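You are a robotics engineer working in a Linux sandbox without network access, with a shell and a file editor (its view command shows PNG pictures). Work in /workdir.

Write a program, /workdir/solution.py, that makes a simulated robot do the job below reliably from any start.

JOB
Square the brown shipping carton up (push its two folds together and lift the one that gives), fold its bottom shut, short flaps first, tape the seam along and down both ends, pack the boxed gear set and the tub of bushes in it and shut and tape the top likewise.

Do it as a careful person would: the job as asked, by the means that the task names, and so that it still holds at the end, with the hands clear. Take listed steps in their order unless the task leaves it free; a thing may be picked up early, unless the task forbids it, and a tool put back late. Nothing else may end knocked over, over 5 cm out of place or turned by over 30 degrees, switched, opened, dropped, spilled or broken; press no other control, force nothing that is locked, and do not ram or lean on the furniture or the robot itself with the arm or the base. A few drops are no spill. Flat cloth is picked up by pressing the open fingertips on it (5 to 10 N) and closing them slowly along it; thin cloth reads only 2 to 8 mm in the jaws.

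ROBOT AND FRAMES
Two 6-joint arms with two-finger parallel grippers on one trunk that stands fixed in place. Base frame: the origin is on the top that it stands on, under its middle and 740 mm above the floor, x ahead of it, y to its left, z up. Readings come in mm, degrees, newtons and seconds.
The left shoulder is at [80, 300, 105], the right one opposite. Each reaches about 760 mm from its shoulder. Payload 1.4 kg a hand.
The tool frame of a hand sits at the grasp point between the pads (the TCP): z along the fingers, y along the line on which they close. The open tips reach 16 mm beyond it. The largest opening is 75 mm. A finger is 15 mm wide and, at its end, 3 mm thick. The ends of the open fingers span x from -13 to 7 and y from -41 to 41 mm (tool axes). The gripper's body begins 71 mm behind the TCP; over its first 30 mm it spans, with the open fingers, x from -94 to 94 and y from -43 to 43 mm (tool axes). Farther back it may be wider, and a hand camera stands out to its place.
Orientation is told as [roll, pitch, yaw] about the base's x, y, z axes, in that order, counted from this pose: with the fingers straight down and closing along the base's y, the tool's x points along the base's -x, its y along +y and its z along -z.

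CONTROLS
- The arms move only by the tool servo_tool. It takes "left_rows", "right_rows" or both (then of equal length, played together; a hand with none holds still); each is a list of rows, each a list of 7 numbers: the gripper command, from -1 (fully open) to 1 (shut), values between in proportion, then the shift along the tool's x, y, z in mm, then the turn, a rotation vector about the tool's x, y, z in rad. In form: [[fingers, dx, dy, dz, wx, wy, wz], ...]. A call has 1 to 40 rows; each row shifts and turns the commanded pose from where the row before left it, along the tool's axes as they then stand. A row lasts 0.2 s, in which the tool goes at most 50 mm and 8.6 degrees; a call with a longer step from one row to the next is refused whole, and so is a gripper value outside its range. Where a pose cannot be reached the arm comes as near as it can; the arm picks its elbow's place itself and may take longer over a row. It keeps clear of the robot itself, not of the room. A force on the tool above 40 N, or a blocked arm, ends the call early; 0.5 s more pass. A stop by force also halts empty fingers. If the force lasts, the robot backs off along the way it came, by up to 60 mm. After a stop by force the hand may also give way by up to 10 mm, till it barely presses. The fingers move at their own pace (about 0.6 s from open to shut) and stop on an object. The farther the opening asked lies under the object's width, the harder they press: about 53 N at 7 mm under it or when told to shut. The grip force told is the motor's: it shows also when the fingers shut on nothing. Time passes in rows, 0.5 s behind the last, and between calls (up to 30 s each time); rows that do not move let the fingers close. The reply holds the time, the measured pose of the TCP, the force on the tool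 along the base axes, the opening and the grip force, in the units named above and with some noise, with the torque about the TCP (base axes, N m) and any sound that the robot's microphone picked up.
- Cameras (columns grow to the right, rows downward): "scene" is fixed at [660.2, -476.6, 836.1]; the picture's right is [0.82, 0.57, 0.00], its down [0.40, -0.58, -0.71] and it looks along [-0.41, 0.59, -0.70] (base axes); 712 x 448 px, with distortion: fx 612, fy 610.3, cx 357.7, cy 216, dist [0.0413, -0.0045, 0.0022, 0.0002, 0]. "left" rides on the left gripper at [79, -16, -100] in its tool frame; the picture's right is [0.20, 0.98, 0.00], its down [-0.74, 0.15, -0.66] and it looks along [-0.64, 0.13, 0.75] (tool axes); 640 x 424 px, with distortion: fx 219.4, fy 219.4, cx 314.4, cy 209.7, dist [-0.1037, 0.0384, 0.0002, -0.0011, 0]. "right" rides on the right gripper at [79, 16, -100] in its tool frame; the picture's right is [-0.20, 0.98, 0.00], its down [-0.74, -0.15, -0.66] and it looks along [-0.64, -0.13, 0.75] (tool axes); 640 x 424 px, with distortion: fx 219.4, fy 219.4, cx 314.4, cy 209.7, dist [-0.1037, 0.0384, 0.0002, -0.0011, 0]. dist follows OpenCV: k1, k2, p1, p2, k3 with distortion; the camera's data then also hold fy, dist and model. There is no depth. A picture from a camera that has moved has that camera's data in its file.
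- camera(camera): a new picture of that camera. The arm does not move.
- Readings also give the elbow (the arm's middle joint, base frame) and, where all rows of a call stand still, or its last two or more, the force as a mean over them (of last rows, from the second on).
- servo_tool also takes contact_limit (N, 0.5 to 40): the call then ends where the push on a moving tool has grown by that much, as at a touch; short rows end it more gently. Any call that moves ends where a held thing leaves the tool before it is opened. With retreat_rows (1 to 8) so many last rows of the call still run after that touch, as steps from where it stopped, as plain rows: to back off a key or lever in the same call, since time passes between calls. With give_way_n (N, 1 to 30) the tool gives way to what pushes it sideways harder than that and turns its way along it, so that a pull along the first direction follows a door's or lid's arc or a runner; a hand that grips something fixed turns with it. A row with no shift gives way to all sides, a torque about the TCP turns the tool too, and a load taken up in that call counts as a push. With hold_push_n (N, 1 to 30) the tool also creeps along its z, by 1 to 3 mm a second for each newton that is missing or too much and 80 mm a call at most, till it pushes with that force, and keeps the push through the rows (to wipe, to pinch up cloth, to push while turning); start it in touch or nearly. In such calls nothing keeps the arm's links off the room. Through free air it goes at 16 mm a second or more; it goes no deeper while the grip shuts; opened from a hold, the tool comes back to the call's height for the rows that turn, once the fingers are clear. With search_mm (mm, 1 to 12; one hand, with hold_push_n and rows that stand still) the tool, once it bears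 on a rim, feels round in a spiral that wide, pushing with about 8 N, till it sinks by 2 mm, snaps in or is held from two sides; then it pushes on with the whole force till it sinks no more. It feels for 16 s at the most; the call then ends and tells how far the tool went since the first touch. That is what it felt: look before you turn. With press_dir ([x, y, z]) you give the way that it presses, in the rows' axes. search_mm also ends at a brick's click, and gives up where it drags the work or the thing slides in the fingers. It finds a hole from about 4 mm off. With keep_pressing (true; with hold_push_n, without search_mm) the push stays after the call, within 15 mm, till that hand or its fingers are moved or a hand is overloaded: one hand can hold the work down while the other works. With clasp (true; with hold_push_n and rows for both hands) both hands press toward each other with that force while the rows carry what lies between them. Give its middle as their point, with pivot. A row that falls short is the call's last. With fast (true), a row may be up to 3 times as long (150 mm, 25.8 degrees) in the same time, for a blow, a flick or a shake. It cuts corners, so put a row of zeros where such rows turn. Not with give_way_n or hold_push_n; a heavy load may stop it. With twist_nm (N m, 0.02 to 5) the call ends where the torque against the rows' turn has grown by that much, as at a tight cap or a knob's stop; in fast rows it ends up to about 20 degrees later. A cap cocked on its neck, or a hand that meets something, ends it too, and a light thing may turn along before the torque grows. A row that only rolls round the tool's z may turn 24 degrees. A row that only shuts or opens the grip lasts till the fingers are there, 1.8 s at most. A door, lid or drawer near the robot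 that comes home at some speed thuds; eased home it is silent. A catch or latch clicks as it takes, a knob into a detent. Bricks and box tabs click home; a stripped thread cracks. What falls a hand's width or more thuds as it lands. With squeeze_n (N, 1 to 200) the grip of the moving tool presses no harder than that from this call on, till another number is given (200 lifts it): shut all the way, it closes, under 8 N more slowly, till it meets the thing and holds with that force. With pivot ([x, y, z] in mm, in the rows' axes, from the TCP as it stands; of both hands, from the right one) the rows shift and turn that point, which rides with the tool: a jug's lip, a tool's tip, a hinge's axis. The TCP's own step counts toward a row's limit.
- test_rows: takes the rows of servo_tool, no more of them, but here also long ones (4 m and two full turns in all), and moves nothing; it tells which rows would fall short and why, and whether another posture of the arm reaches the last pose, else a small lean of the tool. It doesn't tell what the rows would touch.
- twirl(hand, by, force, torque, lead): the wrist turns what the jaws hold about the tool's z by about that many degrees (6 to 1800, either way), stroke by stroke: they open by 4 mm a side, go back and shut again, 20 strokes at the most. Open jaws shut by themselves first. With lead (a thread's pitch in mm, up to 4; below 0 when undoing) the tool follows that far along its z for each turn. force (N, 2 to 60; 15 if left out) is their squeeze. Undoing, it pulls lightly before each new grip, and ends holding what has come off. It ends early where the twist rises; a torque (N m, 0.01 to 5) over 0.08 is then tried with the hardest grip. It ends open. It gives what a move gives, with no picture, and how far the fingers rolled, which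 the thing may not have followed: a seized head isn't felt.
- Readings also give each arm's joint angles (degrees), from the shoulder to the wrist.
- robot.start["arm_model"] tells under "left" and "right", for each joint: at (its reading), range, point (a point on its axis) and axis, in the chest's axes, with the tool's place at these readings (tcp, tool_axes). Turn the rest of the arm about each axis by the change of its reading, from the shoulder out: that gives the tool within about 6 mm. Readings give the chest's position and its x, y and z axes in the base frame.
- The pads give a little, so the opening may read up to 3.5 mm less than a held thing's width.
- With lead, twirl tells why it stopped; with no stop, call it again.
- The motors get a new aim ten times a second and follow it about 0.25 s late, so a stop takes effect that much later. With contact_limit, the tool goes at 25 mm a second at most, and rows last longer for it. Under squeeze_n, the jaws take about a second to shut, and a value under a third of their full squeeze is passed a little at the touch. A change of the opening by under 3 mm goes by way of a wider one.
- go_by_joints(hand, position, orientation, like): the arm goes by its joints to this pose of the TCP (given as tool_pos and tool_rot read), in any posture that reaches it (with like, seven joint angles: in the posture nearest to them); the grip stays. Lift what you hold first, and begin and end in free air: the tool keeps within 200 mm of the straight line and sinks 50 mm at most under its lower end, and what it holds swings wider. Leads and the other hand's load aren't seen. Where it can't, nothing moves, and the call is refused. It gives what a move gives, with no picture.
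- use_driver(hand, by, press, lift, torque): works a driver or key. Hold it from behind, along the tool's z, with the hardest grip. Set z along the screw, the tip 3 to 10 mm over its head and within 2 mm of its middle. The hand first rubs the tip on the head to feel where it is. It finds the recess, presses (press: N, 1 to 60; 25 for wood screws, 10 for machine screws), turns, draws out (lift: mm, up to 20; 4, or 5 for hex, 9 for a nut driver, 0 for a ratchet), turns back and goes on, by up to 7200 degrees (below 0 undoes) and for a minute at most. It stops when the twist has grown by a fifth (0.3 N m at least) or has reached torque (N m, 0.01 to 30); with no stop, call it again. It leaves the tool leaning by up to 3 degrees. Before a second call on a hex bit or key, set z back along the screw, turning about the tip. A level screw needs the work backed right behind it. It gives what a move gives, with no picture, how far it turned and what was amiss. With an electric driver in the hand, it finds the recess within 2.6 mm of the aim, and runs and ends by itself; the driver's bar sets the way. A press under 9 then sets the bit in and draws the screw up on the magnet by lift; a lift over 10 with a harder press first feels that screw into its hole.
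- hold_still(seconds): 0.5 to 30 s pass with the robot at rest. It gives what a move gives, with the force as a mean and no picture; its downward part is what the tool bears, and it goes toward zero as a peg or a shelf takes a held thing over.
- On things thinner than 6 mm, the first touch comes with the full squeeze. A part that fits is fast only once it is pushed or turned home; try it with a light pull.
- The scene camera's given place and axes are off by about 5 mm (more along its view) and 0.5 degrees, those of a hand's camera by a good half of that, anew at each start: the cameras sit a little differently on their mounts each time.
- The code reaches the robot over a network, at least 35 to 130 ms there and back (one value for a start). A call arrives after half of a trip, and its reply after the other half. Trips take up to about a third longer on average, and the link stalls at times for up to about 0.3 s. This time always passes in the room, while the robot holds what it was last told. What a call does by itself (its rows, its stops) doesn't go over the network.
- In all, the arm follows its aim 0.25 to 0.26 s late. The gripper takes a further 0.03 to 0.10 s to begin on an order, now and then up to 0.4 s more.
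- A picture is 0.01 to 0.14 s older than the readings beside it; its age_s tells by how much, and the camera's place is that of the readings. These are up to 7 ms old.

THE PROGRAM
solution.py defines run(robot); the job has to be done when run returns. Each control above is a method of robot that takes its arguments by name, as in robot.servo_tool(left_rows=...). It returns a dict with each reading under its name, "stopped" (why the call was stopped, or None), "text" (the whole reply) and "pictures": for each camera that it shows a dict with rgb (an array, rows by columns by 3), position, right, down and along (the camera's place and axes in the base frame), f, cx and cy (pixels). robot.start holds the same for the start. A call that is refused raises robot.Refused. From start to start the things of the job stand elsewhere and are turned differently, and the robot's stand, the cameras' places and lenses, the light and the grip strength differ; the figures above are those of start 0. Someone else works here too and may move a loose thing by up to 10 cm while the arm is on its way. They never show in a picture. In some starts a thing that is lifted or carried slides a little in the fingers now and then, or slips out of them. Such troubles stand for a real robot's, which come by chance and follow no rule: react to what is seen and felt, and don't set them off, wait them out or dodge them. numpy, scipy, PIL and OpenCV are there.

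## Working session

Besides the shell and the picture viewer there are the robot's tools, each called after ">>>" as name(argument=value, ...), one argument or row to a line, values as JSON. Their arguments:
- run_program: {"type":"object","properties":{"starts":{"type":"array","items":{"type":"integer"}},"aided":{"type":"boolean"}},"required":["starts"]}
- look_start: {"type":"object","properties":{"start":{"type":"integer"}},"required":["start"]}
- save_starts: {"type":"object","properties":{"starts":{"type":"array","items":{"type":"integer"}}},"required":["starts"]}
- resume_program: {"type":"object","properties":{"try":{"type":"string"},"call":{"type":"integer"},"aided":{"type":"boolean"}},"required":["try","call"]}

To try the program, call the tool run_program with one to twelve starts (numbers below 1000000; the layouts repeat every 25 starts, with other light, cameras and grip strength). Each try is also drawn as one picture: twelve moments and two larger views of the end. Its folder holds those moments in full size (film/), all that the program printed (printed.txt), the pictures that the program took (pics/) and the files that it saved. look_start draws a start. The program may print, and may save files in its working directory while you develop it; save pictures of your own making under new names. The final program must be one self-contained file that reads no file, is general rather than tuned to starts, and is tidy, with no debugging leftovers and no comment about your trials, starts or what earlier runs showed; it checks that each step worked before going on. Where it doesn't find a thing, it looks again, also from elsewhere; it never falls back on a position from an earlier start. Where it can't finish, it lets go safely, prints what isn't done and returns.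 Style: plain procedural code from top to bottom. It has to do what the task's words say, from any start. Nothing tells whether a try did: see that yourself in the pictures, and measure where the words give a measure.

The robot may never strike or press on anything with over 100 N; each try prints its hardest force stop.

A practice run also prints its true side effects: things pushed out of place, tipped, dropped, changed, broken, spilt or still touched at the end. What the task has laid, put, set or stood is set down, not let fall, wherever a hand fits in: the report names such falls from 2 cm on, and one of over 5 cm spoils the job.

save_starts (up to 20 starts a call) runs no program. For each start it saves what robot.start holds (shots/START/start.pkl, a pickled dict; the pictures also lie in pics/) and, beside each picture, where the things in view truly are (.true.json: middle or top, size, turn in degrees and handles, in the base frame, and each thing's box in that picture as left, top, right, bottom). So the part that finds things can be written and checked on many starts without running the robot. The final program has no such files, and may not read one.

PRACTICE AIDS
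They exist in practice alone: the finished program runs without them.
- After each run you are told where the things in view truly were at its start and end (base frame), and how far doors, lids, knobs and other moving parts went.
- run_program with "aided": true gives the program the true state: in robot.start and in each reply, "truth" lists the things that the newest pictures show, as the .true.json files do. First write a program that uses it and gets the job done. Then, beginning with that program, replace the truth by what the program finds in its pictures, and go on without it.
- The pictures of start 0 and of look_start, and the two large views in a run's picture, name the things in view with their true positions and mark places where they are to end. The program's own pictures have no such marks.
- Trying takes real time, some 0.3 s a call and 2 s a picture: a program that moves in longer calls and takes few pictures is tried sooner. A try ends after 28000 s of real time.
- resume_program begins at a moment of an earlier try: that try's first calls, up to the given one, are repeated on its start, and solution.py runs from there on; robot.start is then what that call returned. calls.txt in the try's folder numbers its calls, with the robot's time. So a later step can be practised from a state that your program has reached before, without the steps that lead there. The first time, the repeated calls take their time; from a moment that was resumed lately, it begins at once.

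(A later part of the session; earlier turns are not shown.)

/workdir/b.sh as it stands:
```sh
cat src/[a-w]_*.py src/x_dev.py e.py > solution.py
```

```bash
cd /workdir && for n in 31 47; do echo == $n; awk '/^MARK/{m=$2} m>=2{print}' runs/089_start$n/out.txt | grep -v "^  F\|^watch\|^find" | sed 's/  */ /g; s/\. / /g; s/\[[^]]* [^]]* [^]]* [^]]* [^]]* [^]]* [^]]*\]//g' | cut -c1-110 | head -$((n==31?52:62)); done
```

```text
== 31
MARK 2 call 84 t 182.8
 V 0.86 [ 133 -171 7.] yaw -101 a 2  | err [11 2 0.] 0.6 0.0 
drag {'right': array([23 , 24.2, -0 ])}
drag {'right': array([ 6.4, -4.1, -0 ])}
 V 0.87 [183 -33 7.] yaw -101 a 2  | err [10 2 0.] 1.1 -0.0 
drag {'left': array([ 9.1, -3.1, 0 ]), 'right': array([27.3, -0.7, -0 ])}
drag {'left': array([-1.8, -2.7, 0 ]), 'right': array([ 3.5, 0.3, -0 ])}
 V 0.96 [223 -29 7.] yaw -91 a 2  | err [8 3 0.] 0.9 -0.0 
squeeze 12 3 42 -0.4 (array([ -4., -16., -0.]), array([ 2., 12., 1.])) (array([0., 6., 9.]), array([ 0., -7., 
squeeze 16 3 46 0.6 (array([ -3., -19., 1.]), array([ 2., 15., 0.])) (array([ 0., 11., 12.]), array([ -0., -10
squeeze 19 3 48 1.6 (array([ -4., -20., 2.]), array([ 2., 18., -1.])) (array([ 1., 13., 13.]), array([ 0., -12
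squeeze 20 3 41 2.2 (array([ -1., -21., 3.]), array([ 2., 19., -1.])) (array([-1., 17., 5.]), array([ 0., -12.
squeeze 21 3 32 17.6 (array([ -2., -18., 6.]), array([ 2., 17., -3.])) (array([ 0., 16., 4.]), array([ 0., -12
 141 280.0 l aim [227 102 10.] d [ 0.2 -4.8 2.4] push [0.1 1.3 2.2] 0.1 
 141 280.0 r aim [221 -82 136.] d [ 3.9 11.1 -4.4] push [-0.1 0.8 1.4] 0.0 
 T [220 16 82.] rpy [ 90 3 -91.] a 116.5 
 T [221 -47 71.] rpy [ 90 0 -91.] a 64.4 
 V 0.7 [230 -44 72.] yaw -91 a 64  | err [9 3 0.] 0.4 0.1 
 154 306.7 r aim [230 -75 145.] d [-0.3 4.1 -0.1] push [ 0.3 -0.6 -4.2] 36.2 
 T [223 11 77.] rpy [ 90 1 -92.] a 105.8 
 T [223 11 76.] rpy [ 90 0 -91.] a 105.4 
 158 330.1 r aim [231 -12 99.] d [ 2.3 -3.8 6.6] push [ -0.9 3.9 -11.9] 35.6 
 T [224 41 56.] rpy [ 90 -0 -91.] a 135.0 
 159 333.5 r aim [ 229 -124 147.] d [-0.2 5.9 1.7] push [ 0.1 -1.6 -2.5] 36.3 
 T [221 -11 78.] rpy [ 90 -0 -92.] a 94.7 
 V 0.77 [229 -12 79.] yaw -91 a 92  | err [8 2 0.] 0.7 -0.0 
MARK 3 call 165 t 339.3
easiest left 27 [-90 57 -60.]
easiest right 40 [90 57 60.]
slack -0.6
 on [ 19 -10 -10.] [-19 -5 -13.]
 on [ 21 -9 -10.] [-18 -3 -11.]
 T [217 69 81.] rpy [ 90 0 -93.] a 83.4 
 V 0.83 [226 73 78.] yaw -90 a 83  | err [8 3 0.] 0.6 -0.3 
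easiest left 26 [-60 57 -80.]
slack 7.6
 on [ 7 -10 -11.] [ -4 -4 -14.]
 on [-40 -12 1.] [ 1 -8 -3.]
 T [205 72 124.] rpy [ -0 -0 -79.] a 74.3 
 V 0.65 [214 73 123.] yaw -78 a 74  | err [ 8 1 -1.] 1.3 -0.6 
easiest left 14 [ -50 42 -135.]
easiest right 38 [90 57 60.]
slack 9.7
 on [-12 -7 6.] [34 -8 -5.]
 on [-24 -6 -10.] [33 -5 -5.]
 T [196 74 125.] rpy [ 0 1 -77.] a 79.0 
 V 0.72 [205 74 123.] yaw -77 a 80  | err [10 0 -1.] 0.0 0.9 
easiest left 15 [ 45 52 180]
easiest right 12 [ 0 52 180]
bend 150 [-14 -1.]
 T [195 70 124.] rpy [ -0 -0 -10.] a 8.1 
 V 0.37 [178 150 123.] yaw -127 a 137  | err [ 5 7 -1.] 34.9 96.3 
== 47
MARK 2 call 84 t 182.2
 V 0.97 [ 119 -101 7.] yaw -112 a 2  | err [-1 2 0.] 1.0 0.0 
drag {'right': array([15.7, 19.3, -0 ])}
drag {'right': array([ 0.6, -0.4, -0 ])}
 V 0.94 [174 -33 7.] yaw -101 a 2  | err [-2 3 0.] 1.0 -0.0 
drag {'left': array([ 5 , -6.1, 0 ]), 'right': array([ 7.4, -2 , -0 ])}
drag {'left': array([ 3.5, -5.4, 0 ]), 'right': array([ 2.9, -0.9, -0 ])}
 V 0.98 [198 -27 7.] yaw -89 a 2  | err [-2 3 0.] 0.8 -0.0 
squeeze 12 3 42 57.8 (array([-2., -5., -2.]), array([ 1., 1., -1.])) (array([ 1., 12., 17.]), array([-0., -4.,
 V 0.82 [195 -24 7.] yaw -90 a 2  | err [-1 3 0.] 0.7 -0.0 
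squeeze 12 3 42 1.1 (array([ -2., -16., -1.]), array([ 1., 12., -1.])) (array([-0., 10., 12.]), array([ 0., -8
squeeze 16 3 46 1.9 (array([ -3., -19., 0.]), array([ 1., 15., -3.])) (array([-0., 12., 12.]), array([ 0., -12
squeeze 19 3 48 3.1 (array([ -2., -22., 2.]), array([ 1., 18., -4.])) (array([ 0., 15., 14.]), array([ 0., -13
squeeze 20 3 41 3.8 (array([ -3., -23., 2.]), array([ 1., 19., -4.])) (array([-0., 17., 5.]), array([ 0., -13.
squeeze 21 3 32 3.8 (array([ -1., -23., 4.]), array([ 1., 20., -5.])) (array([ 0., 17., 5.]), array([ 0., -14.
squeeze 23 3 24 4.4 (array([ -2., -26., 4.]), array([ 1., 22., -5.])) (array([ 0., 20., 5.]), array([ -0., -15
squeeze 24 3 48 4.7 (array([ -2., -24., 4.]), array([ 1., 22., -5.])) (array([-1., 17., 13.]), array([ 0., -16
squeeze 25 3 40 5.7 (array([ -1., -27., 6.]), array([ 1., 23., -6.])) (array([ 0., 21., 6.]), array([ 0., -16.
squeeze 25 9 30 6.1 (array([ 2., -19., 8.]), array([ -0., 24., -10.])) (array([-0., 21., 5.]), array([ 0., -16
squeeze 27 18 46 5.4 (array([ 1., -20., 8.]), array([-1., 26., -8.])) (array([-0., 17., 12.]), array([ 0., -18
squeeze 28 12 38 7.1 (array([ -2., -31., 3.]), array([ 2., 26., -2.])) (array([ 1., 23., 6.]), array([ 0., -18
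squeeze 28 6 24 6.9 (array([ -2., -33., 3.]), array([ 2., 26., -2.])) (array([ 0., 23., 6.]), array([ -0., -18
squeeze 28 0 42 6.1 (array([ -3., -32., 4.]), array([ 3., 26., -1.])) (array([ 0., 19., 14.]), array([ 0., -18
squeeze 29 3 50 7.0 (array([ -0., -23., 8.]), array([ 0., 27., -6.])) (array([-1., 21., 14.]), array([ 1., -19
squeeze 29 3 30 7.2 (array([ 0., -25., 8.]), array([ 0., 27., -6.])) (array([ 1., 24., 6.]), array([ -0., -19.
 V 0.8 [193 -13 7.] yaw -90 a 2  | err [-2 4 -0.] 1.1 -0.0 
drag {'left': array([ 1.7, -8.5, 0 ]), 'right': array([ 2.3, -3.7, -0 ])}
drag {'left': array([ 0.2, -4.7, 0 ]), 'right': array([ 1.4, 0.4, -0 ])}
 V 0.98 [200 -28 7.] yaw -90 a 2  | err [-1 4 0.] 0.7 -0.0 
squeeze 12 3 42 53.7 (array([-2., -4., -2.]), array([1., 1., 1.])) (array([-0., 10., 13.]), array([ 0., -9., -
 V 0.82 [197 -17 7.] yaw -92 a 2  | err [-2 3 0.] 0.7 -0.0 
squeeze 12 3 42 0.3 (array([ -4., -16., 1.]), array([ 1., 12., -1.])) (array([ 0., 8., 12.]), array([-0., -8.,
squeeze 16 3 46 1.3 (array([ -4., -19., 2.]), array([ 2., 15., -3.])) (array([ 1., 12., 13.]), array([ -0., -1
squeeze 19 3 48 2.6 (array([ -3., -22., 2.]), array([ 2., 18., -3.])) (array([ 2., 15., 14.]), array([ -0., -1
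squeeze 20 3 41 3.0 (array([ -3., -22., 1.]), array([ 2., 19., -4.])) (array([ 0., 19., 9.]), array([ -1., -14
squeeze 21 3 32 20.1 (array([ -3., -18., 6.]), array([ 1., 17., -6.])) (array([ 0., 19., 5.]), array([ -1., -1
 231 416.6 l aim [225 98 10.] d [ 2.6 -3.1 0.9] push [-0.6 0 1.7] 0.0 
 231 416.6 r aim [223 -82 136.] d [ 3.1 13.8 0.1] push [ 0 0.6 -1.1] 0.1 
 T [200 14 79.] rpy [ 92 2 -90.] a 116.6 
 T [202 -47 73.] rpy [ 90 -0 -91.] a 66.9 
 V 0.75 [202 -43 73.] yaw -90 a 66  | err [-1 4 0.] 1.0 -0.5 
 244 443.3 r aim [227 -77 145.] d [ 0.2 -0.2 0.3] push [ 0.1 1.2 -4.7] 36.6 
 T [203 4 78.] rpy [ 90 0 -91.] a 101.8 
 T [203 4 77.] rpy [ 90 -0 -90.] a 101.6 
 248 466.9 r aim [227 -14 99.] d [-1.8 -7.1 4.1] push [ 0.1 3.3 -9.1] 36.2 
 T [202 35 56.] rpy [ 90 -0 -91.] a 135.0 
 249 470.3 r aim [ 227 -126 147.] d [-0.3 4.2 1 ] push [ 0.4 -2.1 -0.5] 36.2 
 T [201 -17 79.] rpy [ 90 -0 -91.] a 92.5 
 V 0.83 [199 -18 79.] yaw -91 a 90  | err [-2 1 0.] 0.8 -1.0 
MARK 3 call 255 t 477.4
easiest left 33 [-90 42 -60.]
easiest right 30 [90 57 60.]
slack 2.6
 on [ 22 -10 -0.] [-17 -4 -2.]
 on [21 -9 3.] [-17 -3 -1.]
 T [204 74 81.] rpy [ 90 -0 -92.] a 93.6 
 V 0.78 [200 77 79.] yaw -90 a 93  | err [-3 4 0.] 1.5 0.5 
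easiest left 14 [-60 57 -60.]
slack 9.0
 on [-0 -9 3.] [-3 -3 -5.]
 on [-29 -10 -8.] [-7 -7 -7.]
 T [193 75 126.] rpy [ 0 1 -82.] a 77.2 
```

```bash
cd /workdir && sed -n '/^def part_walls/,$p' src/h_work.py; sed -n '/^def squeeze/,/^def part/p' src/h_work.py | head -0; grep -h -B3 "^MARK 3" runs/08[4-9]_start*/out.txt | grep "   V" | awk '{for(i=1;i<=NF;i++) if($i=="a") printf "%s ",$(i+1)}'
```

```text
def part_walls(fold, rest, lifter):
    """Push the folds of the flat carton together and lift the one that gives; False if the walls stay together."""
    stop, along = OTHER[lifter], fold[:3, 0]
    travel(lifter, lifting(fold, at(fold, [382, 0, 35]), 15, -24))
    straight({lifter: lifting(fold, at(fold, [378, 0, 3]), 15, -24)}, 6)
    straight({lifter: lifting(fold, at(fold, [375, 0, 1]), 15, -24)}, 3, {lifter: -along - 2 * EZ}, least=2)
    straight({lifter: lifting(fold, at(fold, [349, 0, 1]), 15, -4)}, 4)
    straight({lifter: aim(lifter), stop: stopping(fold, rest, 30)}, 4, {lifter: -6 * along, stop: 6 * along - 7 * EZ}, least=3)
    corner = tip(stop) * [1, 1, 0] + 2 * EZ
    span = np.linalg.norm((tip(lifter) - corner)[:2])
    along = unit((tip(lifter) - corner) * [1, 1, 0])

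    def squeeze(rise, force, bevel, tilt, step):
        slope = along * cos(rise) + EZ * sin(rise)
        straight({lifter: lifting(fold, corner + (span - 3) * slope, bevel - rise), stop: stopping(fold, rest, tilt)}, step,
                 {lifter: -force * slope, stop: max(6, 0.7 * force) * along - 7 * EZ}, least=3)
        return span - np.linalg.norm(tip(lifter) - tip(stop))

    squeeze(8, 6, 15, 30, 10)
    squeeze(14, 7, 8, 34, 10)
    # The walls part when the fingertips bear right on the creases, so they are rolled over the folds.
    for force, bevel, tilt in ((12, 3, 42), (16, 3, 46), (19, 3, 48), (20, 3, 41), (21, 3, 32), (23, 3, 24), (24, 3, 48), (25, 3, 40),
                               (25, 9, 30), (27, 18, 46), (28, 12, 38), (28, 6, 24), (28, 0, 42), (29, 3, 50), (29, 3, 30)):
        closer = squeeze(14, force, bevel, tilt, 4)
        say('squeeze', force, bevel, tilt, round(closer, 1), *[(np.round(S["now"][h + "_ft_force"]), felt_push(h).round()) for h in (lifter, stop)])  #D
        if closer > 12:
            break
    slipped = closer > 2.6 * force
    squeeze(14, 9, bevel, tilt, 4)
    if closer > 12 and not slipped:
        return True
    if not slipped:
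        squeeze(0, 6, 15, 30, 8)
    straight({lifter: shifted(aim(lifter), 30 * along + 5 * EZ), stop: shifted(aim(stop), 20 * EZ - 12 * along)},
             8, {h: NO_PUSH for h in HANDS})
    return False


def square_up():
    """Push the folds together and lift the one that gives, till the walls stand."""
    fold, start = low_fold(S["box"]), S["box"]["angle"]
    along = fold[:3, 0]
    lifter = "left" if along[1] > 0 else "right"
    stop = OTHER[lifter]
    # The hands work a little beyond the walls' middle, where the lifting one is clear of its own shoulder.
    inward = frame(SIDE[lifter] * np.clip(215 - at(fold, [LONG + WIDE, 0, 0])[0], 0, 28) * EY)
    fold = fold @ inv(inward)

    def raising(angle, off=0.0):
        point = at(fold, [LONG + WIDE * cos(angle) + 9 + off, 0, CARD + WIDE * sin(angle) - 12])
        return max((lifting(fold, point, tilt) for tilt in range(-5, 10)), key=lambda T: min(true_ik(lifter, T)[1], 0))

    def push(angle):
        return -np.interp(angle, [10, 45], [12, 5]) * unit((LONG + WIDE * cos(angle)) * along + WIDE * sin(angle) * EZ)

    use_fingertips({lifter: 0, stop: 0})
    travel(stop, stopping(fold, at(fold, [-20, 0, 35]), 30), margin=16)
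    rest = plant(stop, fold)
    if start > 10:
        travel(lifter, raising(start, 25), margin=16)
    elif part_walls(fold, rest, lifter):
        start = 40
    else:
        return
    fold = spot(*(tip(stop) + 4 * along)[:2], yaw_of(fold))
    note_carton(lying(fold @ inward, 61))
    angles = np.linspace(start, 106, int((106 - start) / 3) + 1)
    straight({lifter: raising(start), stop: stopping(fold, rest, 44)}, 5, {lifter: push(start), stop: 5 * along - 6 * EZ}, least=4)
    through({lifter: [raising(a) for a in angles]}, {lifter: [push(a) for a in angles]})
    # Both hands slide the carton away from the shoulder that its walls will lean toward.
    slide = max(-SIDE[lifter] * fold[1, 3] - 95, 0) * along
    straight({stop: stopping(fold, rest + 9 * EZ - 3 * along, 50)}, 4, {stop: 4 * along}, least=3)
    fold = shifted(fold, slide)
    straight({lifter: raising(106), stop: shifted(aim(stop), slide)}, 6, {stop: 4.5 * along, lifter: 0.7 * push(106)})
    show(stop); show(lifter); tell()  #D
    wait(8)
    through({lifter: [raising(a) for a in range(106, 48, -6)], stop: [aim(stop)] * 7}, {h: NO_PUSH for h in HANDS})
    straight({lifter: shifted(aim(lifter), 30 * along + 15 * EZ), stop: shifted(aim(stop), -15 * along)}, 10)
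    tell()  #D
    box, share = fit_carton(take("scene", *HANDS), lying(fold @ inward, 61), 60)
    judge(box, share)  #D
    if share > 0.5:
        fold = low_fold(box) @ inv(inward)
    note_carton(lying(fold @ inward, 61))
    overbend(fold, inward, lifter)


def overbend(fold, inward, hand):
    """Lean the walls well past upright and hold them there, since the creases spring back."""
    along, stop = fold[:3, 0], OTHER[hand]
    use_fingertips({hand: 36})

    def straddling(angle, off=0.0):
        top = 2 * CARD + WIDE * sin(angle)
        wall = (CARD + (top - 19 - CARD) * cos(angle)) / sin(angle)
        point = at(fold, [LONG + wall - 15.3 + 0.7 * off, 0, top - 9.5 + 0.7 * off])
        return tip_at(point, lean(yaw_of(fold) + 180, 32, -90 * SIDE[hand]))

    def push(angle, spring):
        steep = np.interp(angle, [60, 100, 135], [38, 70, 88])
        return max(4.0, spring / sin(angle - steep)) * -(along * cos(steep) + EZ * sin(steep))

    def rising(angles):
        through({hand: [straddling(a) for a in angles]}, {hand: [push(a, (a - 55) / 16) for a in angles]})

    straight({stop: stopping(fold, plant(stop, fold), 48)}, 8, {stop: 3 * along - 6 * EZ})
    straight({hand: straddling(61, 30)}, 15)
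    straight({hand: straddling(61)}, 6)
    rising(np.linspace(61, 103, 14))
    show(hand); tell()  #D
    straight({stop: shifted(aim(stop), 12 * EZ - 15 * along)}, 8, {stop: NO_PUSH})
    note_carton(lying(fold @ inward, 103))
    travel(stop, HOME, margin=12)
    tell()  #D
    rising(np.linspace(103, 138, 12)[1:])
    wait(16)
    show(hand); tell()  #D
    back = np.linspace(138, 82, 15)[1:]
    through({hand: [straddling(a) for a in back]}, {hand: [push(max(a, 110), (a - 82) / 12) for a in back]})
    show(hand); tell()  #D
    straight({hand: straddling(82, 30)}, 6, {hand: NO_PUSH})
    note_carton(lying(fold @ inward, 85))
91 89 86 92 92 90 91 88 90 93 88 86 88 91 90 91 92 92 88 91 92 90 87 92 92 92 90 91 
```

```bash
cd /workdir && sh b.sh && wc -l src/*.py solution.py && cat src/i_turn.py
```

```text
   167 src/a_base.py
    78 src/b_see.py
   214 src/c_move.py
   174 src/d_plan.py
    75 src/e_things.py
   294 src/f_look.py
   309 src/g_find.py
   206 src/h_work.py
   135 src/i_turn.py
   141 src/j_fold.py
   227 src/k_tape.py
   326 src/m_pack.py
   212 src/p_job.py
   141 src/x_dev.py
  2700 solution.py
  5399 total


# ---------------------------------------------------------------- moving the carton between both hands

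CLASP = 7.0  # newtons


def facing_walls(box, pair):
    """Which of two opposite walls is on each hand's side."""
    return {h: max(pair, key=lambda k: SIDE[h] * wall_frames(box)[k][1, 3]) for h in HANDS}


def clasp(way, above=0.0, driver=None, angles=None):
    """Take the carton by its short walls through a list of poses, and of angles between its walls.

    Each hand presses a little toward a fold, which keeps the walls square. With driver, the
    right hand has its fingers spread, starts with these axes and turns with the carton.
    """
    box = S["box"]
    aside = np.clip(0.4 * (91.0 - box["angle"]), -4, 6) if angles is None else 21 * np.sign(90 - box["angle"])
    angles = [box["angle"]] * len(way) if angles is None else angles
    boxes = [box] + [carton(T, angle, box["flaps"]) for T, angle in zip(way, angles)]
    picks = [(0, 18), (len(way), 18)] + [(i, 0) for i in np.linspace(0, len(way), 6).round().astype(int)]
    shapes = [carton_blocks(boxes[i]) for i, _ in picks]
    widths = {"left": 0.0, "right": 0.0 if driver is None else 52.0}
    paths, inward, spots = {}, {}, {}
    for h, k in facing_walls(box, (0, 1)).items():
        local = above * wall_frames(box)[k][2, :3] * [1, 0, 1] + [aside, -CARD, 0]
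        points = spots[h] = [at(wall_frames(b)[k], local) for b in boxes]
        inward[h] = [wall_frames(b)[k][:3, 1] for b in boxes]
        if widths[h]:
            axes = [(b["T"] @ inv(box["T"]))[:3, :3] @ driver for b in boxes]
        else:
            s = SIDE[h]
            choices = leans(-s * np.array([90, 80, 70, 105, 60, 50, 120]), (57, 50, 42) if driver is None else (57, 62),
                            s * np.array([-60, -80, -45, -25, 0, 135, -135, 90]))
            best = easiest(h, choices, lambda c: [touching(points[i] - back * inward[h][i], lean(*c), inward[h][i]) for i, back in picks],
                           shapes, enough=24, least=1)
            axes = [lean(*best)] * len(boxes)
        paths[h] = [touching(p, R, n) for p, R, n in zip(points, axes, inward[h])]
    pushes = {h: CLASP * unit(np.subtract(spots[OTHER[h]], spots[h])) for h in HANDS}
    use_fingertips(widths)
    for h in HANDS:
        travel(h, shifted(paths[h][0], -18 * inward[h][0]), margin=14)
    settle(*HANDS, within=3.0)
    straight({h: shifted(paths[h][0], 2 * inward[h][0]) for h in HANDS}, 5)
    straight({h: paths[h][0] for h in HANDS}, 5, {h: pushes[h][0] for h in HANDS}, least=3)
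    slack = sum((tool(h) @ frame(TIP) - aim(h) @ frame(TIP))[:3, 3] @ inward[h][0] for h in HANDS)
    say('slack', round(slack, 1)); onwalls()  #D
    paths = {h: [shifted(T, slack / 2 * n) for T, n in zip(paths[h], inward[h])] for h in HANDS}
    through({h: paths[h][1:] for h in HANDS}, {h: pushes[h][1:] for h in HANDS})
    onwalls(); tell()  #D
    through({h: [shifted(paths[h][-1], -d * inward[h][-1]) for d in (0, 0, 4, 10, 20)] for h in HANDS},
            {h: [f * pushes[h][-1] for f in (0.5, 0.1, 0, 0, 0)] for h in HANDS})
    note_carton(boxes[-1])


def glide(A, B, step=12.0):
    """Poses from A to B, starting and ending gently."""
    far, angle = apart(A, B)
    n = int(max(far / step, angle / (step / 2.5))) + 2
    return [between(A, B, t) for t in np.cumsum(np.r_[0.5, np.ones(n - 2), 0.5]) / (n - 1)]


def brought_to(place):
    """The carton's pose at a place, turned the shorter way."""
    T = S["box"]["T"]
    return frame([*place[:2, 3], T[2, 3]], rz(wrap(2 * (yaw_of(place) - yaw_of(T))) / 2) @ T[:3, :3])


def tug(place):
    """Drag the carton toward a place by one of its flaps, where the two hands cannot get at its walls."""
    box = S["box"]
    pinches = [flap_frame(box, k) @ frame([x, -CARD / 2, FLAP - 10], ry(slant) @ pointing(-EZ, way * EX))
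               for k in np.flatnonzero(box["flaps"] < 65) for x in (0, -45, 45) for slant in (0, -25, 25, -50, 50) for way in (1, -1)]
    for share in (1.0, 0.5):
        goal = moved(box, between(box["T"], brought_to(place), share))
        ends = [(D, carton_blocks(b)) for D, b in ((np.eye(4), box), (goal["T"] @ inv(box["T"]), goal))]
        options = [(min(ease(h, D @ T @ frame(back * EZ), shapes, 50.0).min() for D, shapes in ends for back in (0, -45)), h, T)
                   for h in HANDS for T in pinches if ik(h, T)[1] > 5]
        score, hand, T = max(options, key=lambda option: option[0], default=(0, None, None))
        if score > 4:
            break
    else:
        raise NoWay("the carton is out of reach")
    say('tug', hand, round(score), share, T[:3, 3])  #D
    use_fingertips({hand: 50.0})
    travel(OTHER[hand], HOME + [15 * SIDE[OTHER[hand]], -10, 10, 0, 0, 0], margin=14)
    travel(hand, T @ frame(-45 * EZ), margin=14)
    settle(hand, within=3.0)
    straight({hand: T}, 8)
    jaws({hand: 0.0})
    through({hand: [P @ inv(box["T"]) @ T for P in glide(box["T"], goal["T"], 8)]})
    jaws({hand: 50.0})
    straight({hand: aim(hand) @ frame(-45 * EZ)}, 10)
    note_carton(goal)


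def carry(place):
    """Move the carton to a place; one that lies on its side is slid."""
    T, goal = S["box"]["T"], brought_to(place)
    try:
        if abs(T[2, 2]) < 0.5:
            clasp(glide(T, goal), -15.0)
        else:
            clasp([shifted(T, 5 * EZ)] + glide(shifted(T, 6 * EZ), shifted(goal, 6 * EZ)) + [shifted(goal, -EZ)], 20.0)
    except NoWay:
        tug(place)


def true_up(place):
    """Shear the standing carton past square till its creases have set, and leave it at the place."""
    T, start = S["box"]["T"], S["box"]["angle"]
    end = 90 + 0.65 * (90 - start)
    angles = np.r_[np.linspace(start, end, 24), [end] * 5 * SETTING, np.linspace(end, 90, 8)]
    try:
        clasp([between(T, brought_to(place), t) for t in np.clip((np.arange(len(angles)) - 5) / 20, 0, 1)], angles=angles)
    except NoWay:
        tug(place)


def quarter_turn(sign, place):
    """Lift the carton, turn it a quarter round the line between the hands and set it down at the place."""
    box = S["box"]
    T = box["T"]
    skew = wrap(2 * (yaw_of(T) - 90)) / 2

    def raised(t, gap):
        R = rz((1 - t) * skew) @ ry(90 * sign * t) @ rz(-skew) @ T[:3, :3]
        low = min(B[2, 3] - np.abs(B[2, :3]) @ half for B, half in carton_blocks(moved(box, frame(R=R))))
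        return frame([*(T + t * (place - T))[:2, 3], gap - low], R)

    way = [raised(0, g) for g in (4, 10)] + [raised(t, 16) for t in np.linspace(0, 1, 21)] + [raised(1, g) for g in (10, 5, 0, -3)]
    clasp(way, driver=rz(skew) @ ry(6 - 45 * sign) @ lean(90, 57, 180))
    note_carton(moved(box, raised(1, 0)))
```

```bash
cd /workdir && cat src/p_job.py && cat o.sh s.sh && cat e.py
```

```text
# ---------------------------------------------------------------- the job

def plan_places():
    """Choose where to square the carton (bench), turn it (stand), fold and pack it (nest) and tape it (station).

    These lie as far out as the table and the leaflet allow.
    """
    side = np.sign(S["box"]["T"][1, 0])

    def fits(T, a, b, bearing):
        rim = np.column_stack([at(T, border(a, b, 5)), np.zeros(32)])
        return block_gaps(rim, POLE + S["things"].get("leaflet", [])).min() > 12 and inside_table(at(T, [bearing, 0, 0])) > 0

    def gun_gets_by(station):
        things, wanted = S["things"], grips("gun", True)
        S["things"] = {"leaflet": things.get("leaflet", []), "carton": carton_blocks(bent(carton(shifted(station, 123 * EZ), 90), range(4), 55))}
        room_enough = best_grip("left", "gun", S["gun"], wanted)[1] > 2 or best_move("left", "gun", wanted, [])[0] > 9
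        S["things"] = things
        return room_enough

    for t in (0, 0.15, 0.3, 0.45, 0.6, 0.8, 1):
        S["station"] = spot(250 - 48 * t, 92 + 54 * t, 40 + 7 * t)
        if fits(S["station"], END, WIDE / 2 + CARD, END) and (t > 0.5 or gun_gets_by(S["station"])):
            break
    S["nest"] = shifted(S["station"], min(100 - S["station"][1, 3], 0) * EY)
    for x in np.arange(235, 199, -5):
        S["bench"] = spot(x, 30 * side, 90 * side)
        if fits(S["bench"], (LONG + WIDE) / 2, HIGH / 2 + FLAP, 0) and inside_table([x + 75, 0, 0]) > 0:
            break
    S["stand"] = spot(x, 76, 90)
    S["work area"] = [block(S["bench"], [-315, -125, 0], [235, 125, 200]), block(np.eye(4), [90, -130, 0], [x + 160, 265, 200]),
                      block(S["station"], [-280, -45, 0], [0, 45, 200]), block(S["station"], [-130, -100, 0], [150, 100, 200])]
    S["packer"] = {"gear set": "left" if S["gear set"][1, 3] > 40 else "right", "tub": "left"}
    say('places', S["station"][:2, 3], x)  #D


def clear_table():
    """Put the goods out of the way, each in reach of the hand that will pack it."""
    plan_places()
    for name in sorted(GOODS, key=lambda name: max(best_grip(h, name, S[name], grips(name))[1] for h in HANDS) < 8):
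        try:
            hand_to(S["packer"][name], name, grips(name, True), S["work area"])
        except NoWay:
            S["packer"][name] = OTHER[S["packer"][name]] if name == "gear set" else "left"
            hand_to(S["packer"][name], name, grips(name, name == "gear set"), S["work area"])


def square():
    for _ in range(9):
        box = observe()
        off = inv(low_fold(flat_at(S["bench"]))) @ low_fold(box)
        far, angle = np.hypot(off[0, 3] - np.clip(off[0, 3], 0, 70 * (box["angle"] > 30)), off[1, 3]), abs(yaw_of(off))
        slack = 1 + (box["angle"] > 10)
        if box["angle"] > 73:
            return
        if far < 14 * slack and angle < 4.5 * slack:
            square_up()
        elif far < 60 and angle < 15:
            drag_flat(S["bench"], 2)
        else:
            drag_flat(shifted(S["bench"], -22 * EX), 1)
    raise Trouble("the walls do not stay up")


def bring_carton(place, within=8.0, degrees=4.0):
    """Carry the carton till it is seen at the place."""
    for _ in range(4):
        far, angle = apart(S["box"]["T"], brought_to(place))
        if far < within and angle < degrees:
            return
        carry(place)
        observe()
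        within, degrees = within + 3, degrees + 1
    raise Trouble("the carton does not come to its place")


def stand_carton(up):
    """Turn the carton between the hands till its bottom (up is 1) or its top (-1) is up."""
    place = S["stand"]
    for _ in range(4):
        if up * S["box"]["T"][2, 2] > 0.5:
            return
        bring_carton(place, 22, 5)
        before, axis = S["box"], up * S["box"]["T"][:3, 2]
        quarter_turn(-np.sign(axis[0]) if abs(axis[0]) > 0.5 else 1, place)
        observe([before])
    raise Trouble("the carton does not turn over")


def fold_shut(place, overbend):
    """Fold the side that is up shut, first the short flaps at the place; overbend tells how far they can be pushed in."""
    jams = overbend < 140
    for _ in range(8):
        short, long = (S["box"]["flaps"][list(flaps_on_top(pair).values())] for pair in ((0, 1), (2, 3)))
        if long.min() > 40:
            return
        if abs(S["box"]["angle"] - 90) > 13:
            true_up(place)
        elif short.min() < 65 and long.max() < 20:
            bring_carton(place, *((14, 6) if jams else (25, 14)))
            fold_short(overbend)
        else:
            bring_carton(S["nest"], 14, 6)
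            if jams and long.max() < 33:
                trap_short_flaps()
            else:
                fold_long()
                jams = True
        observe()
    raise Trouble("the flaps do not stay folded")


def fold_bottom():
    stand_carton(1)
    fold_shut(S["stand"], 150)


def fold_top():
    observe()
    fold_shut(S["nest"], 128)


def tape():
    flaps = loose_flaps(S["box"])
    if flaps:
        bring_carton(S["station"], 10, 4)
        fetch("left", "gun", grips("gun", True))
        bring_gun()
        measure_grip()
        hold_flaps()
        shut, whole = S["box"], tape_seam()
        note_carton(bent(shut, flaps[:2], 90 if whole else 55))
        put("left", S["gun"])
        if not is_taped(shut, whole):
            raise Trouble("the tape does not lie along the seam and down both ends")
        S["taped"] += flaps
    return_gun()


def turn_over():
    stand_carton(-1)
    bring_carton(S["nest"], 14, 5)


def return_gun():
    place = S["gun's place"]
    far, angle = apart(S["gun"], place)
    if far > 25 or angle > 12:
        hand = "left" if place[1, 3] > 0 else "right"
        fetch(hand, "gun", [g for g in grips("gun") if grip_ease(hand, place @ g, "gun") > 8] or [best_grip(hand, "gun", place, grips("gun"))[0]])
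        put(hand, place)


STEPS = [("find the things", look_round), ("clear the table's middle", clear_table), ("square the carton up", square),
         ("fold the bottom shut", fold_bottom), ("tape the bottom", tape), ("turn the carton over", turn_over),
         ("pack the gear set", partial(pack, "gear set", 0)), ("pack the tub", partial(pack, "tub", 180)),
         ("fold the top shut", fold_top), ("tape the top", tape)]


def back_off(hand):
    """Draw the hand back from what it touches."""
    T, gap = aim(hand), room(hand)
    away = unit((T[:3, 3] - (S["box"]["T"][:3, 3] if "box" in S else 0)) * [1, 1, 0] + 20 * EZ)
    ways = [true_ik(hand, shifted(T, d * unit(way))) for d in (30, 60) for way in (away, away + EZ, EZ, EZ - T[:3, 2], -T[:3, 2])]
    best = max([S["aim"][hand]] + [q for q, spare in ways if spare > 0], key=lambda q: min(gap(q), 35))
    follow({hand: np.linspace(S["aim"][hand], best, 6)})


def let_go():
    """Free both hands, set down what they hold, and look again at all that may have moved."""
    attempt("ease off", partial(follow, {h: [S["aim"][h]] * 2 for h in HANDS}, {h: NO_PUSH for h in HANDS}))
    for hand in sorted(HANDS, key=lambda h: S["holds"][h] is not None):
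        attempt("draw the %s hand back" % hand, partial(back_off, hand))
    for hand in HANDS:
        name = S["holds"][hand]
        if name and holds_on(hand):
            put(hand, S[name])
        elif name:
            release(hand, name)
            seek(name)
    if "table" in S:
        observe()


def attempt(name, step):
    """Do a step; True if it worked."""
    try:
        step()
    except (Trouble, S["robot"].Refused) as why:
        where()  #D
        print("Could not %s: %s" % (name, why))
        return False
    return True


def run(robot):
    begin(robot)
    draw_postures()
    for hand in HANDS:
        anchor(hand)
    for k, (name, step) in enumerate(STEPS):
        for _ in range(3):
            if attempt(name, step):
                break
            attempt("let go", let_go)
        else:
            print("Not done: " + ", ".join(name for name, _ in STEPS[k:]))
            break
    for hand in HANDS:
        attempt("take the %s hand clear" % hand, partial(travel, hand, HOME))
# o.sh RUN_start FROM_MARK [TO_MARK]
awk -v a="$2" -v b="${3:-99}" '/^MARK/{m=$2} (m+0>=a+0 && m+0<b+0){print}' runs/$1/out.txt | sed 's/-0\. / 0 /g; s/\. / /g; s/\.\]/]/g; s/  */ /g; s/\[ /[/g' | cut -c1-200
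# s.sh RUN : summary of all starts of a run
for d in $(ls -d runs/$1_start* | sort -t t -k3 -n); do echo "== $d $(grep MARK $d/out.txt | awk '{printf "%s:%s ",$2,$4}') $(grep real $d/out.txt)"
awk '/^MARK/{m=$2} /^EXC|^  !|^  F|ANCHOR|WATCHDOG|came down/{print "  [" m+0 "]" $0}' $d/out.txt | sed 's/attempt:[0-9]* > //; s/:[0-9]* >/ >/g; s/  */ /g' | cut -c1-${2:-170} | head -${3:-9}; done
def trial(robot): steps(robot)
```

```bash
cd /workdir && sh o.sh 089_start31 3 4 | head -70; echo ======; sh o.sh 089_start47 3 4 | head -50
```

```text
MARK 3 call 165 t 339.3
easiest left 27 [-90 57 -60]
easiest right 40 [90 57 60]
slack -0.6
 on [19 -10 -10] [-19 -5 -13]
 on [21 -9 -10] [-18 -3 -11]
 T [217 69 81] rpy [90 0 -93] a 83.4 [0 -1 0 1 1 0 0 0]
 V 0.83 [226 73 78] yaw -90 a 83 [0 -2 0 2 0 1 0 0] | err [8 3 0] 0.6 -0.3 [1 -1 0 1 -1 1 0 0]
easiest left 26 [-60 57 -80]
slack 7.6
 on [7 -10 -11] [-4 -4 -14]
 on [-40 -12 1] [1 -8 -3]
 T [205 72 124] rpy [0 0 -79] a 74.3 [0 1 0 1 1 0 -1 0]
 V 0.65 [214 73 123] yaw -78 a 74 [-2 2 1 3 0 1 -1 1] | err [8 1 -1] 1.3 -0.6 [-2 1 1 2 -1 1 0 1]
easiest left 14 [-50 42 -135]
easiest right 38 [90 57 60]
slack 9.7
 on [-12 -7 6] [34 -8 -5]
 on [-24 -6 -10] [33 -5 -5]
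 T [196 74 125] rpy [0 1 -77] a 79.0 [0 1 0 1 1 0 0 1]
 V 0.72 [205 74 123] yaw -77 a 80 [-2 0 1 2 1 0 -1 2] | err [10 0 -1] 0.0 0.9 [-2 -1 0 1 0 0 -1 2]
easiest left 15 [45 52 180]
easiest right 12 [0 52 180]
bend 150 [-14 -1]
 T [195 70 124] rpy [0 0 -10] a 8.1 [2 1 -1 -1 1 0 -1 -0]
 V 0.37 [178 150 123] yaw -127 a 137 [91 0 0 -4 1 0 -1 2] | err [5 7 -1] 34.9 96.3 [91 0 -2 -6 1 -1 -1 1]
 V 0.63 [181 145 123] yaw -160 a 40 [5 0 -1 2 2 1 0 3] | err [7 2 -1] 2.4 -1.3 [6 1 -2 1 2 -1 0 3]
easiest left -3 [-50 57 -45]
tug left 4 1.0 [58.8 70.1 232 ]
 V 0.79 [242 64 123] yaw -98 a 53 [0 -1 0 2 2 0 -1 3] | err [10 3 -1] 0.8 -0.2 [1 0 -1 3 2 -1 -1 2]
easiest left 23 [-70 50 -80]
easiest right 22 [80 57 45]
slack 6.9
 on [8 -17 3] [18 2 4]
 on [-32 -24 6] [-10 -6 7]
 T [211 71 124] rpy [0 0 -66] a 41.1 [1 -1 1 -1 0 1 0 1]
 V 0.69 [222 74 123] yaw -65 a 41 [0 -4 -1 -1 2 0 0 3] | err [11 3 -1] 0.7 -0.1 [-1 -3 -2 0 2 -1 0 3]
easiest left 10 [-60 42 -80]
easiest right 24 [90 57 80]
slack 6.0
 on [2 -15 2] [12 -2 3]
 on [-15 -20 7] [-41 -10 8]
 T [235 67 124] rpy [0 0 -62] a 45.0 [0 -1 2 -1 0 1 0 1]
 V 0.6 [244 70 123] yaw -61 a 46 [0 -2 1 -2 1 0 -1 3] | err [10 2 -1] 0.5 1.0 [0 -1 0 -1 1 -1 -1 2]
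easiest left 24 [-50 42 -80]
easiest right 27 [90 57 60]
slack 6.9
 on [-2 -14 5] [19 -1 0]
 on [-14 -22 7] [-49 -10 3]
 T [240 65 124] rpy [0 0 -59] a 47.3 [0 -1 2 -1 0 1 0 1]
 V 0.66 [251 68 123] yaw -58 a 48 [0 -3 1 -2 2 0 0 4] | err [11 3 -1] 0.9 0.3 [0 -2 -1 -1 2 -1 0 3]
easiest left 24 [-60 50 -80]
easiest right 29 [90 57 80]
slack 6.2
 on [-3 -13 -0] [17 -2 4]
 on [-36 -30 5] [-58 -13 10]
 T [234 68 124] rpy [0 0 -50] a 47.6 [0 -1 1 -1 0 1 0 1]
 V 0.63 [244 71 123] yaw -49 a 48 [0 -3 1 -2 1 0 0 3] | err [11 3 -1] 0.8 0.5 [0 -2 0 -2 1 -1 0 3]
easiest left 22 [-50 42 -80]
easiest right 26 [90 57 135]
slack 8.9
 on [-16 -11 7] [14 -6 -6]
 on [-92 -29 6] [-61 -19 3]
 T [205 67 124] rpy [0 0 -35] a 46.2 [0 -1 1 -1 0 1 0 1]
 V 0.65 [215 67 123] yaw -35 a 48 [-1 1 2 -2 1 0 0 2] | err [10 1 -1] 0.3 1.3 [-1 2 1 -1 1 -1 0 1]
EXC Trouble('the flaps do not stay folded') attempt:2519 > fold_bottom:2446 > fold_shut:2441
 V 0.72 [214 69 123] yaw -34 a 48 [1 0 2 -2 2 1 1 2] | err [9 3 -1] 0.6 1.4 [1 2 1 -2 2 -1 1 2]
easiest left 19 [-70 42 -80]
easiest right 24 [90 57 60]
slack 16.3
======
MARK 3 call 255 t 477.4
easiest left 33 [-90 42 -60]
easiest right 30 [90 57 60]
slack 2.6
 on [22 -10 -0] [-17 -4 -2]
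 on [21 -9 3] [-17 -3 -1]
 T [204 74 81] rpy [90 0 -92] a 93.6 [-1 -2 1 0 1 0 1 -0]
 V 0.78 [200 77 79] yaw -90 a 93 [0 0 1 0 2 1 0 0] | err [-3 4 0] 1.5 0.5 [1 2 0 0 1 1 -1 0]
easiest left 14 [-60 57 -60]
slack 9.0
 on [0 -9 3] [-3 -3 -5]
 on [-29 -10 -8] [-7 -7 -7]
 T [193 75 126] rpy [0 1 -82] a 77.2 [-1 -1 1 0 1 0 1 0]
 V 0.75 [181 79 123] yaw -74 a 68 [-1 0 2 1 2 1 1 0] | err [-4 3 -1] 0.4 -1.2 [0 2 1 1 0 1 0 0]
easiest left -1 [-50 42 -135]
tug right 39 1.0 [118.6 43.9 236 ]
 V 0.69 [199 82 123] yaw -91 a 77 [-2 3 1 1 2 1 2 1] | err [-3 1 -1] 0.2 -1.1 [-1 4 0 1 0 1 1 1]
easiest left 20 [-50 42 -80]
easiest right 32 [90 57 60]
slack 9.8
 on [2 -11 3] [17 -4 -1]
 on [-10 -10 -5] [17 -3 -1]
 T [193 77 125] rpy [0 0 -82] a 78.9 [-1 -1 4 0 1 0 1 1]
 V 0.75 [189 81 123] yaw -83 a 78 [-1 0 5 2 2 2 2 1] | err [-6 2 -1] 0.7 -0.2 [0 1 3 2 0 2 1 0]
easiest left 13 [45 52 180]
easiest right 14 [0 52 180]
bend 150 [12 -4]
 T [190 75 124] rpy [0 0 -26] a 3.1 [1 2 -1 -1 1 0 -1 -2]
 V 0.65 [157 177 123] yaw 11 a 43 [2 0 1 2 2 2 2 1] | err [-5 3 -1] 0.1 1.3 [3 0 0 1 2 2 1 1]
easiest left -4 [-90 42 -25]
tug right 27 0.5 [235.8 159.6 232 ]
 V 0.69 [158 149 123] yaw 37 a 56 [0 1 0 1 2 2 1 1] | err [-4 3 -1] 0.8 -0.4 [0 1 -1 0 1 2 0 0]
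easiest left 5 [-90 42 -80]
easiest right -6 [120 57 80]
tug left 26 1.0 [72.1 85.7 232 ]
 V 0.77 [196 77 123] yaw 87 a 56 [-3 1 2 1 1 1 1 -1] | err [-2 3 -1] 0.6 0.3 [-2 1 1 0 0 1 0 0]
easiest left 20 [-60 42 -80]
easiest right 23 [80 57 80]
slack 7.5
 on [18 -7 3] [4 -7 6]
 on [-7 -11 5] [-25 -8 10]
 T [206 69 124] rpy [0 0 110] a 40.7 [-1 0 1 2 1 0 1 -1]
 V 0.7 [208 78 123] yaw 112 a 42 [1 1 3 1 1 1 1 -1] | err [-3 4 -1] 0.8 -0.7 [1 0 2 0 1 0 0 0]
easiest left 8 [-70 42 -80]
easiest right 25 [90 57 60]
slack 3.7
 on [19 -9 1] [0 -4 6]
 on [-27 -27 8] [-37 -14 5]
 T [204 67 124] rpy [0 0 121] a 44.1 [0 0 1 1 1 0 1 -0]
 V 0.73 [199 76 123] yaw 122 a 45 [0 2 1 3 1 2 1 0] | err [-5 5 -1] 0.8 -0.5 [0 1 0 1 1 1 0 1]
```

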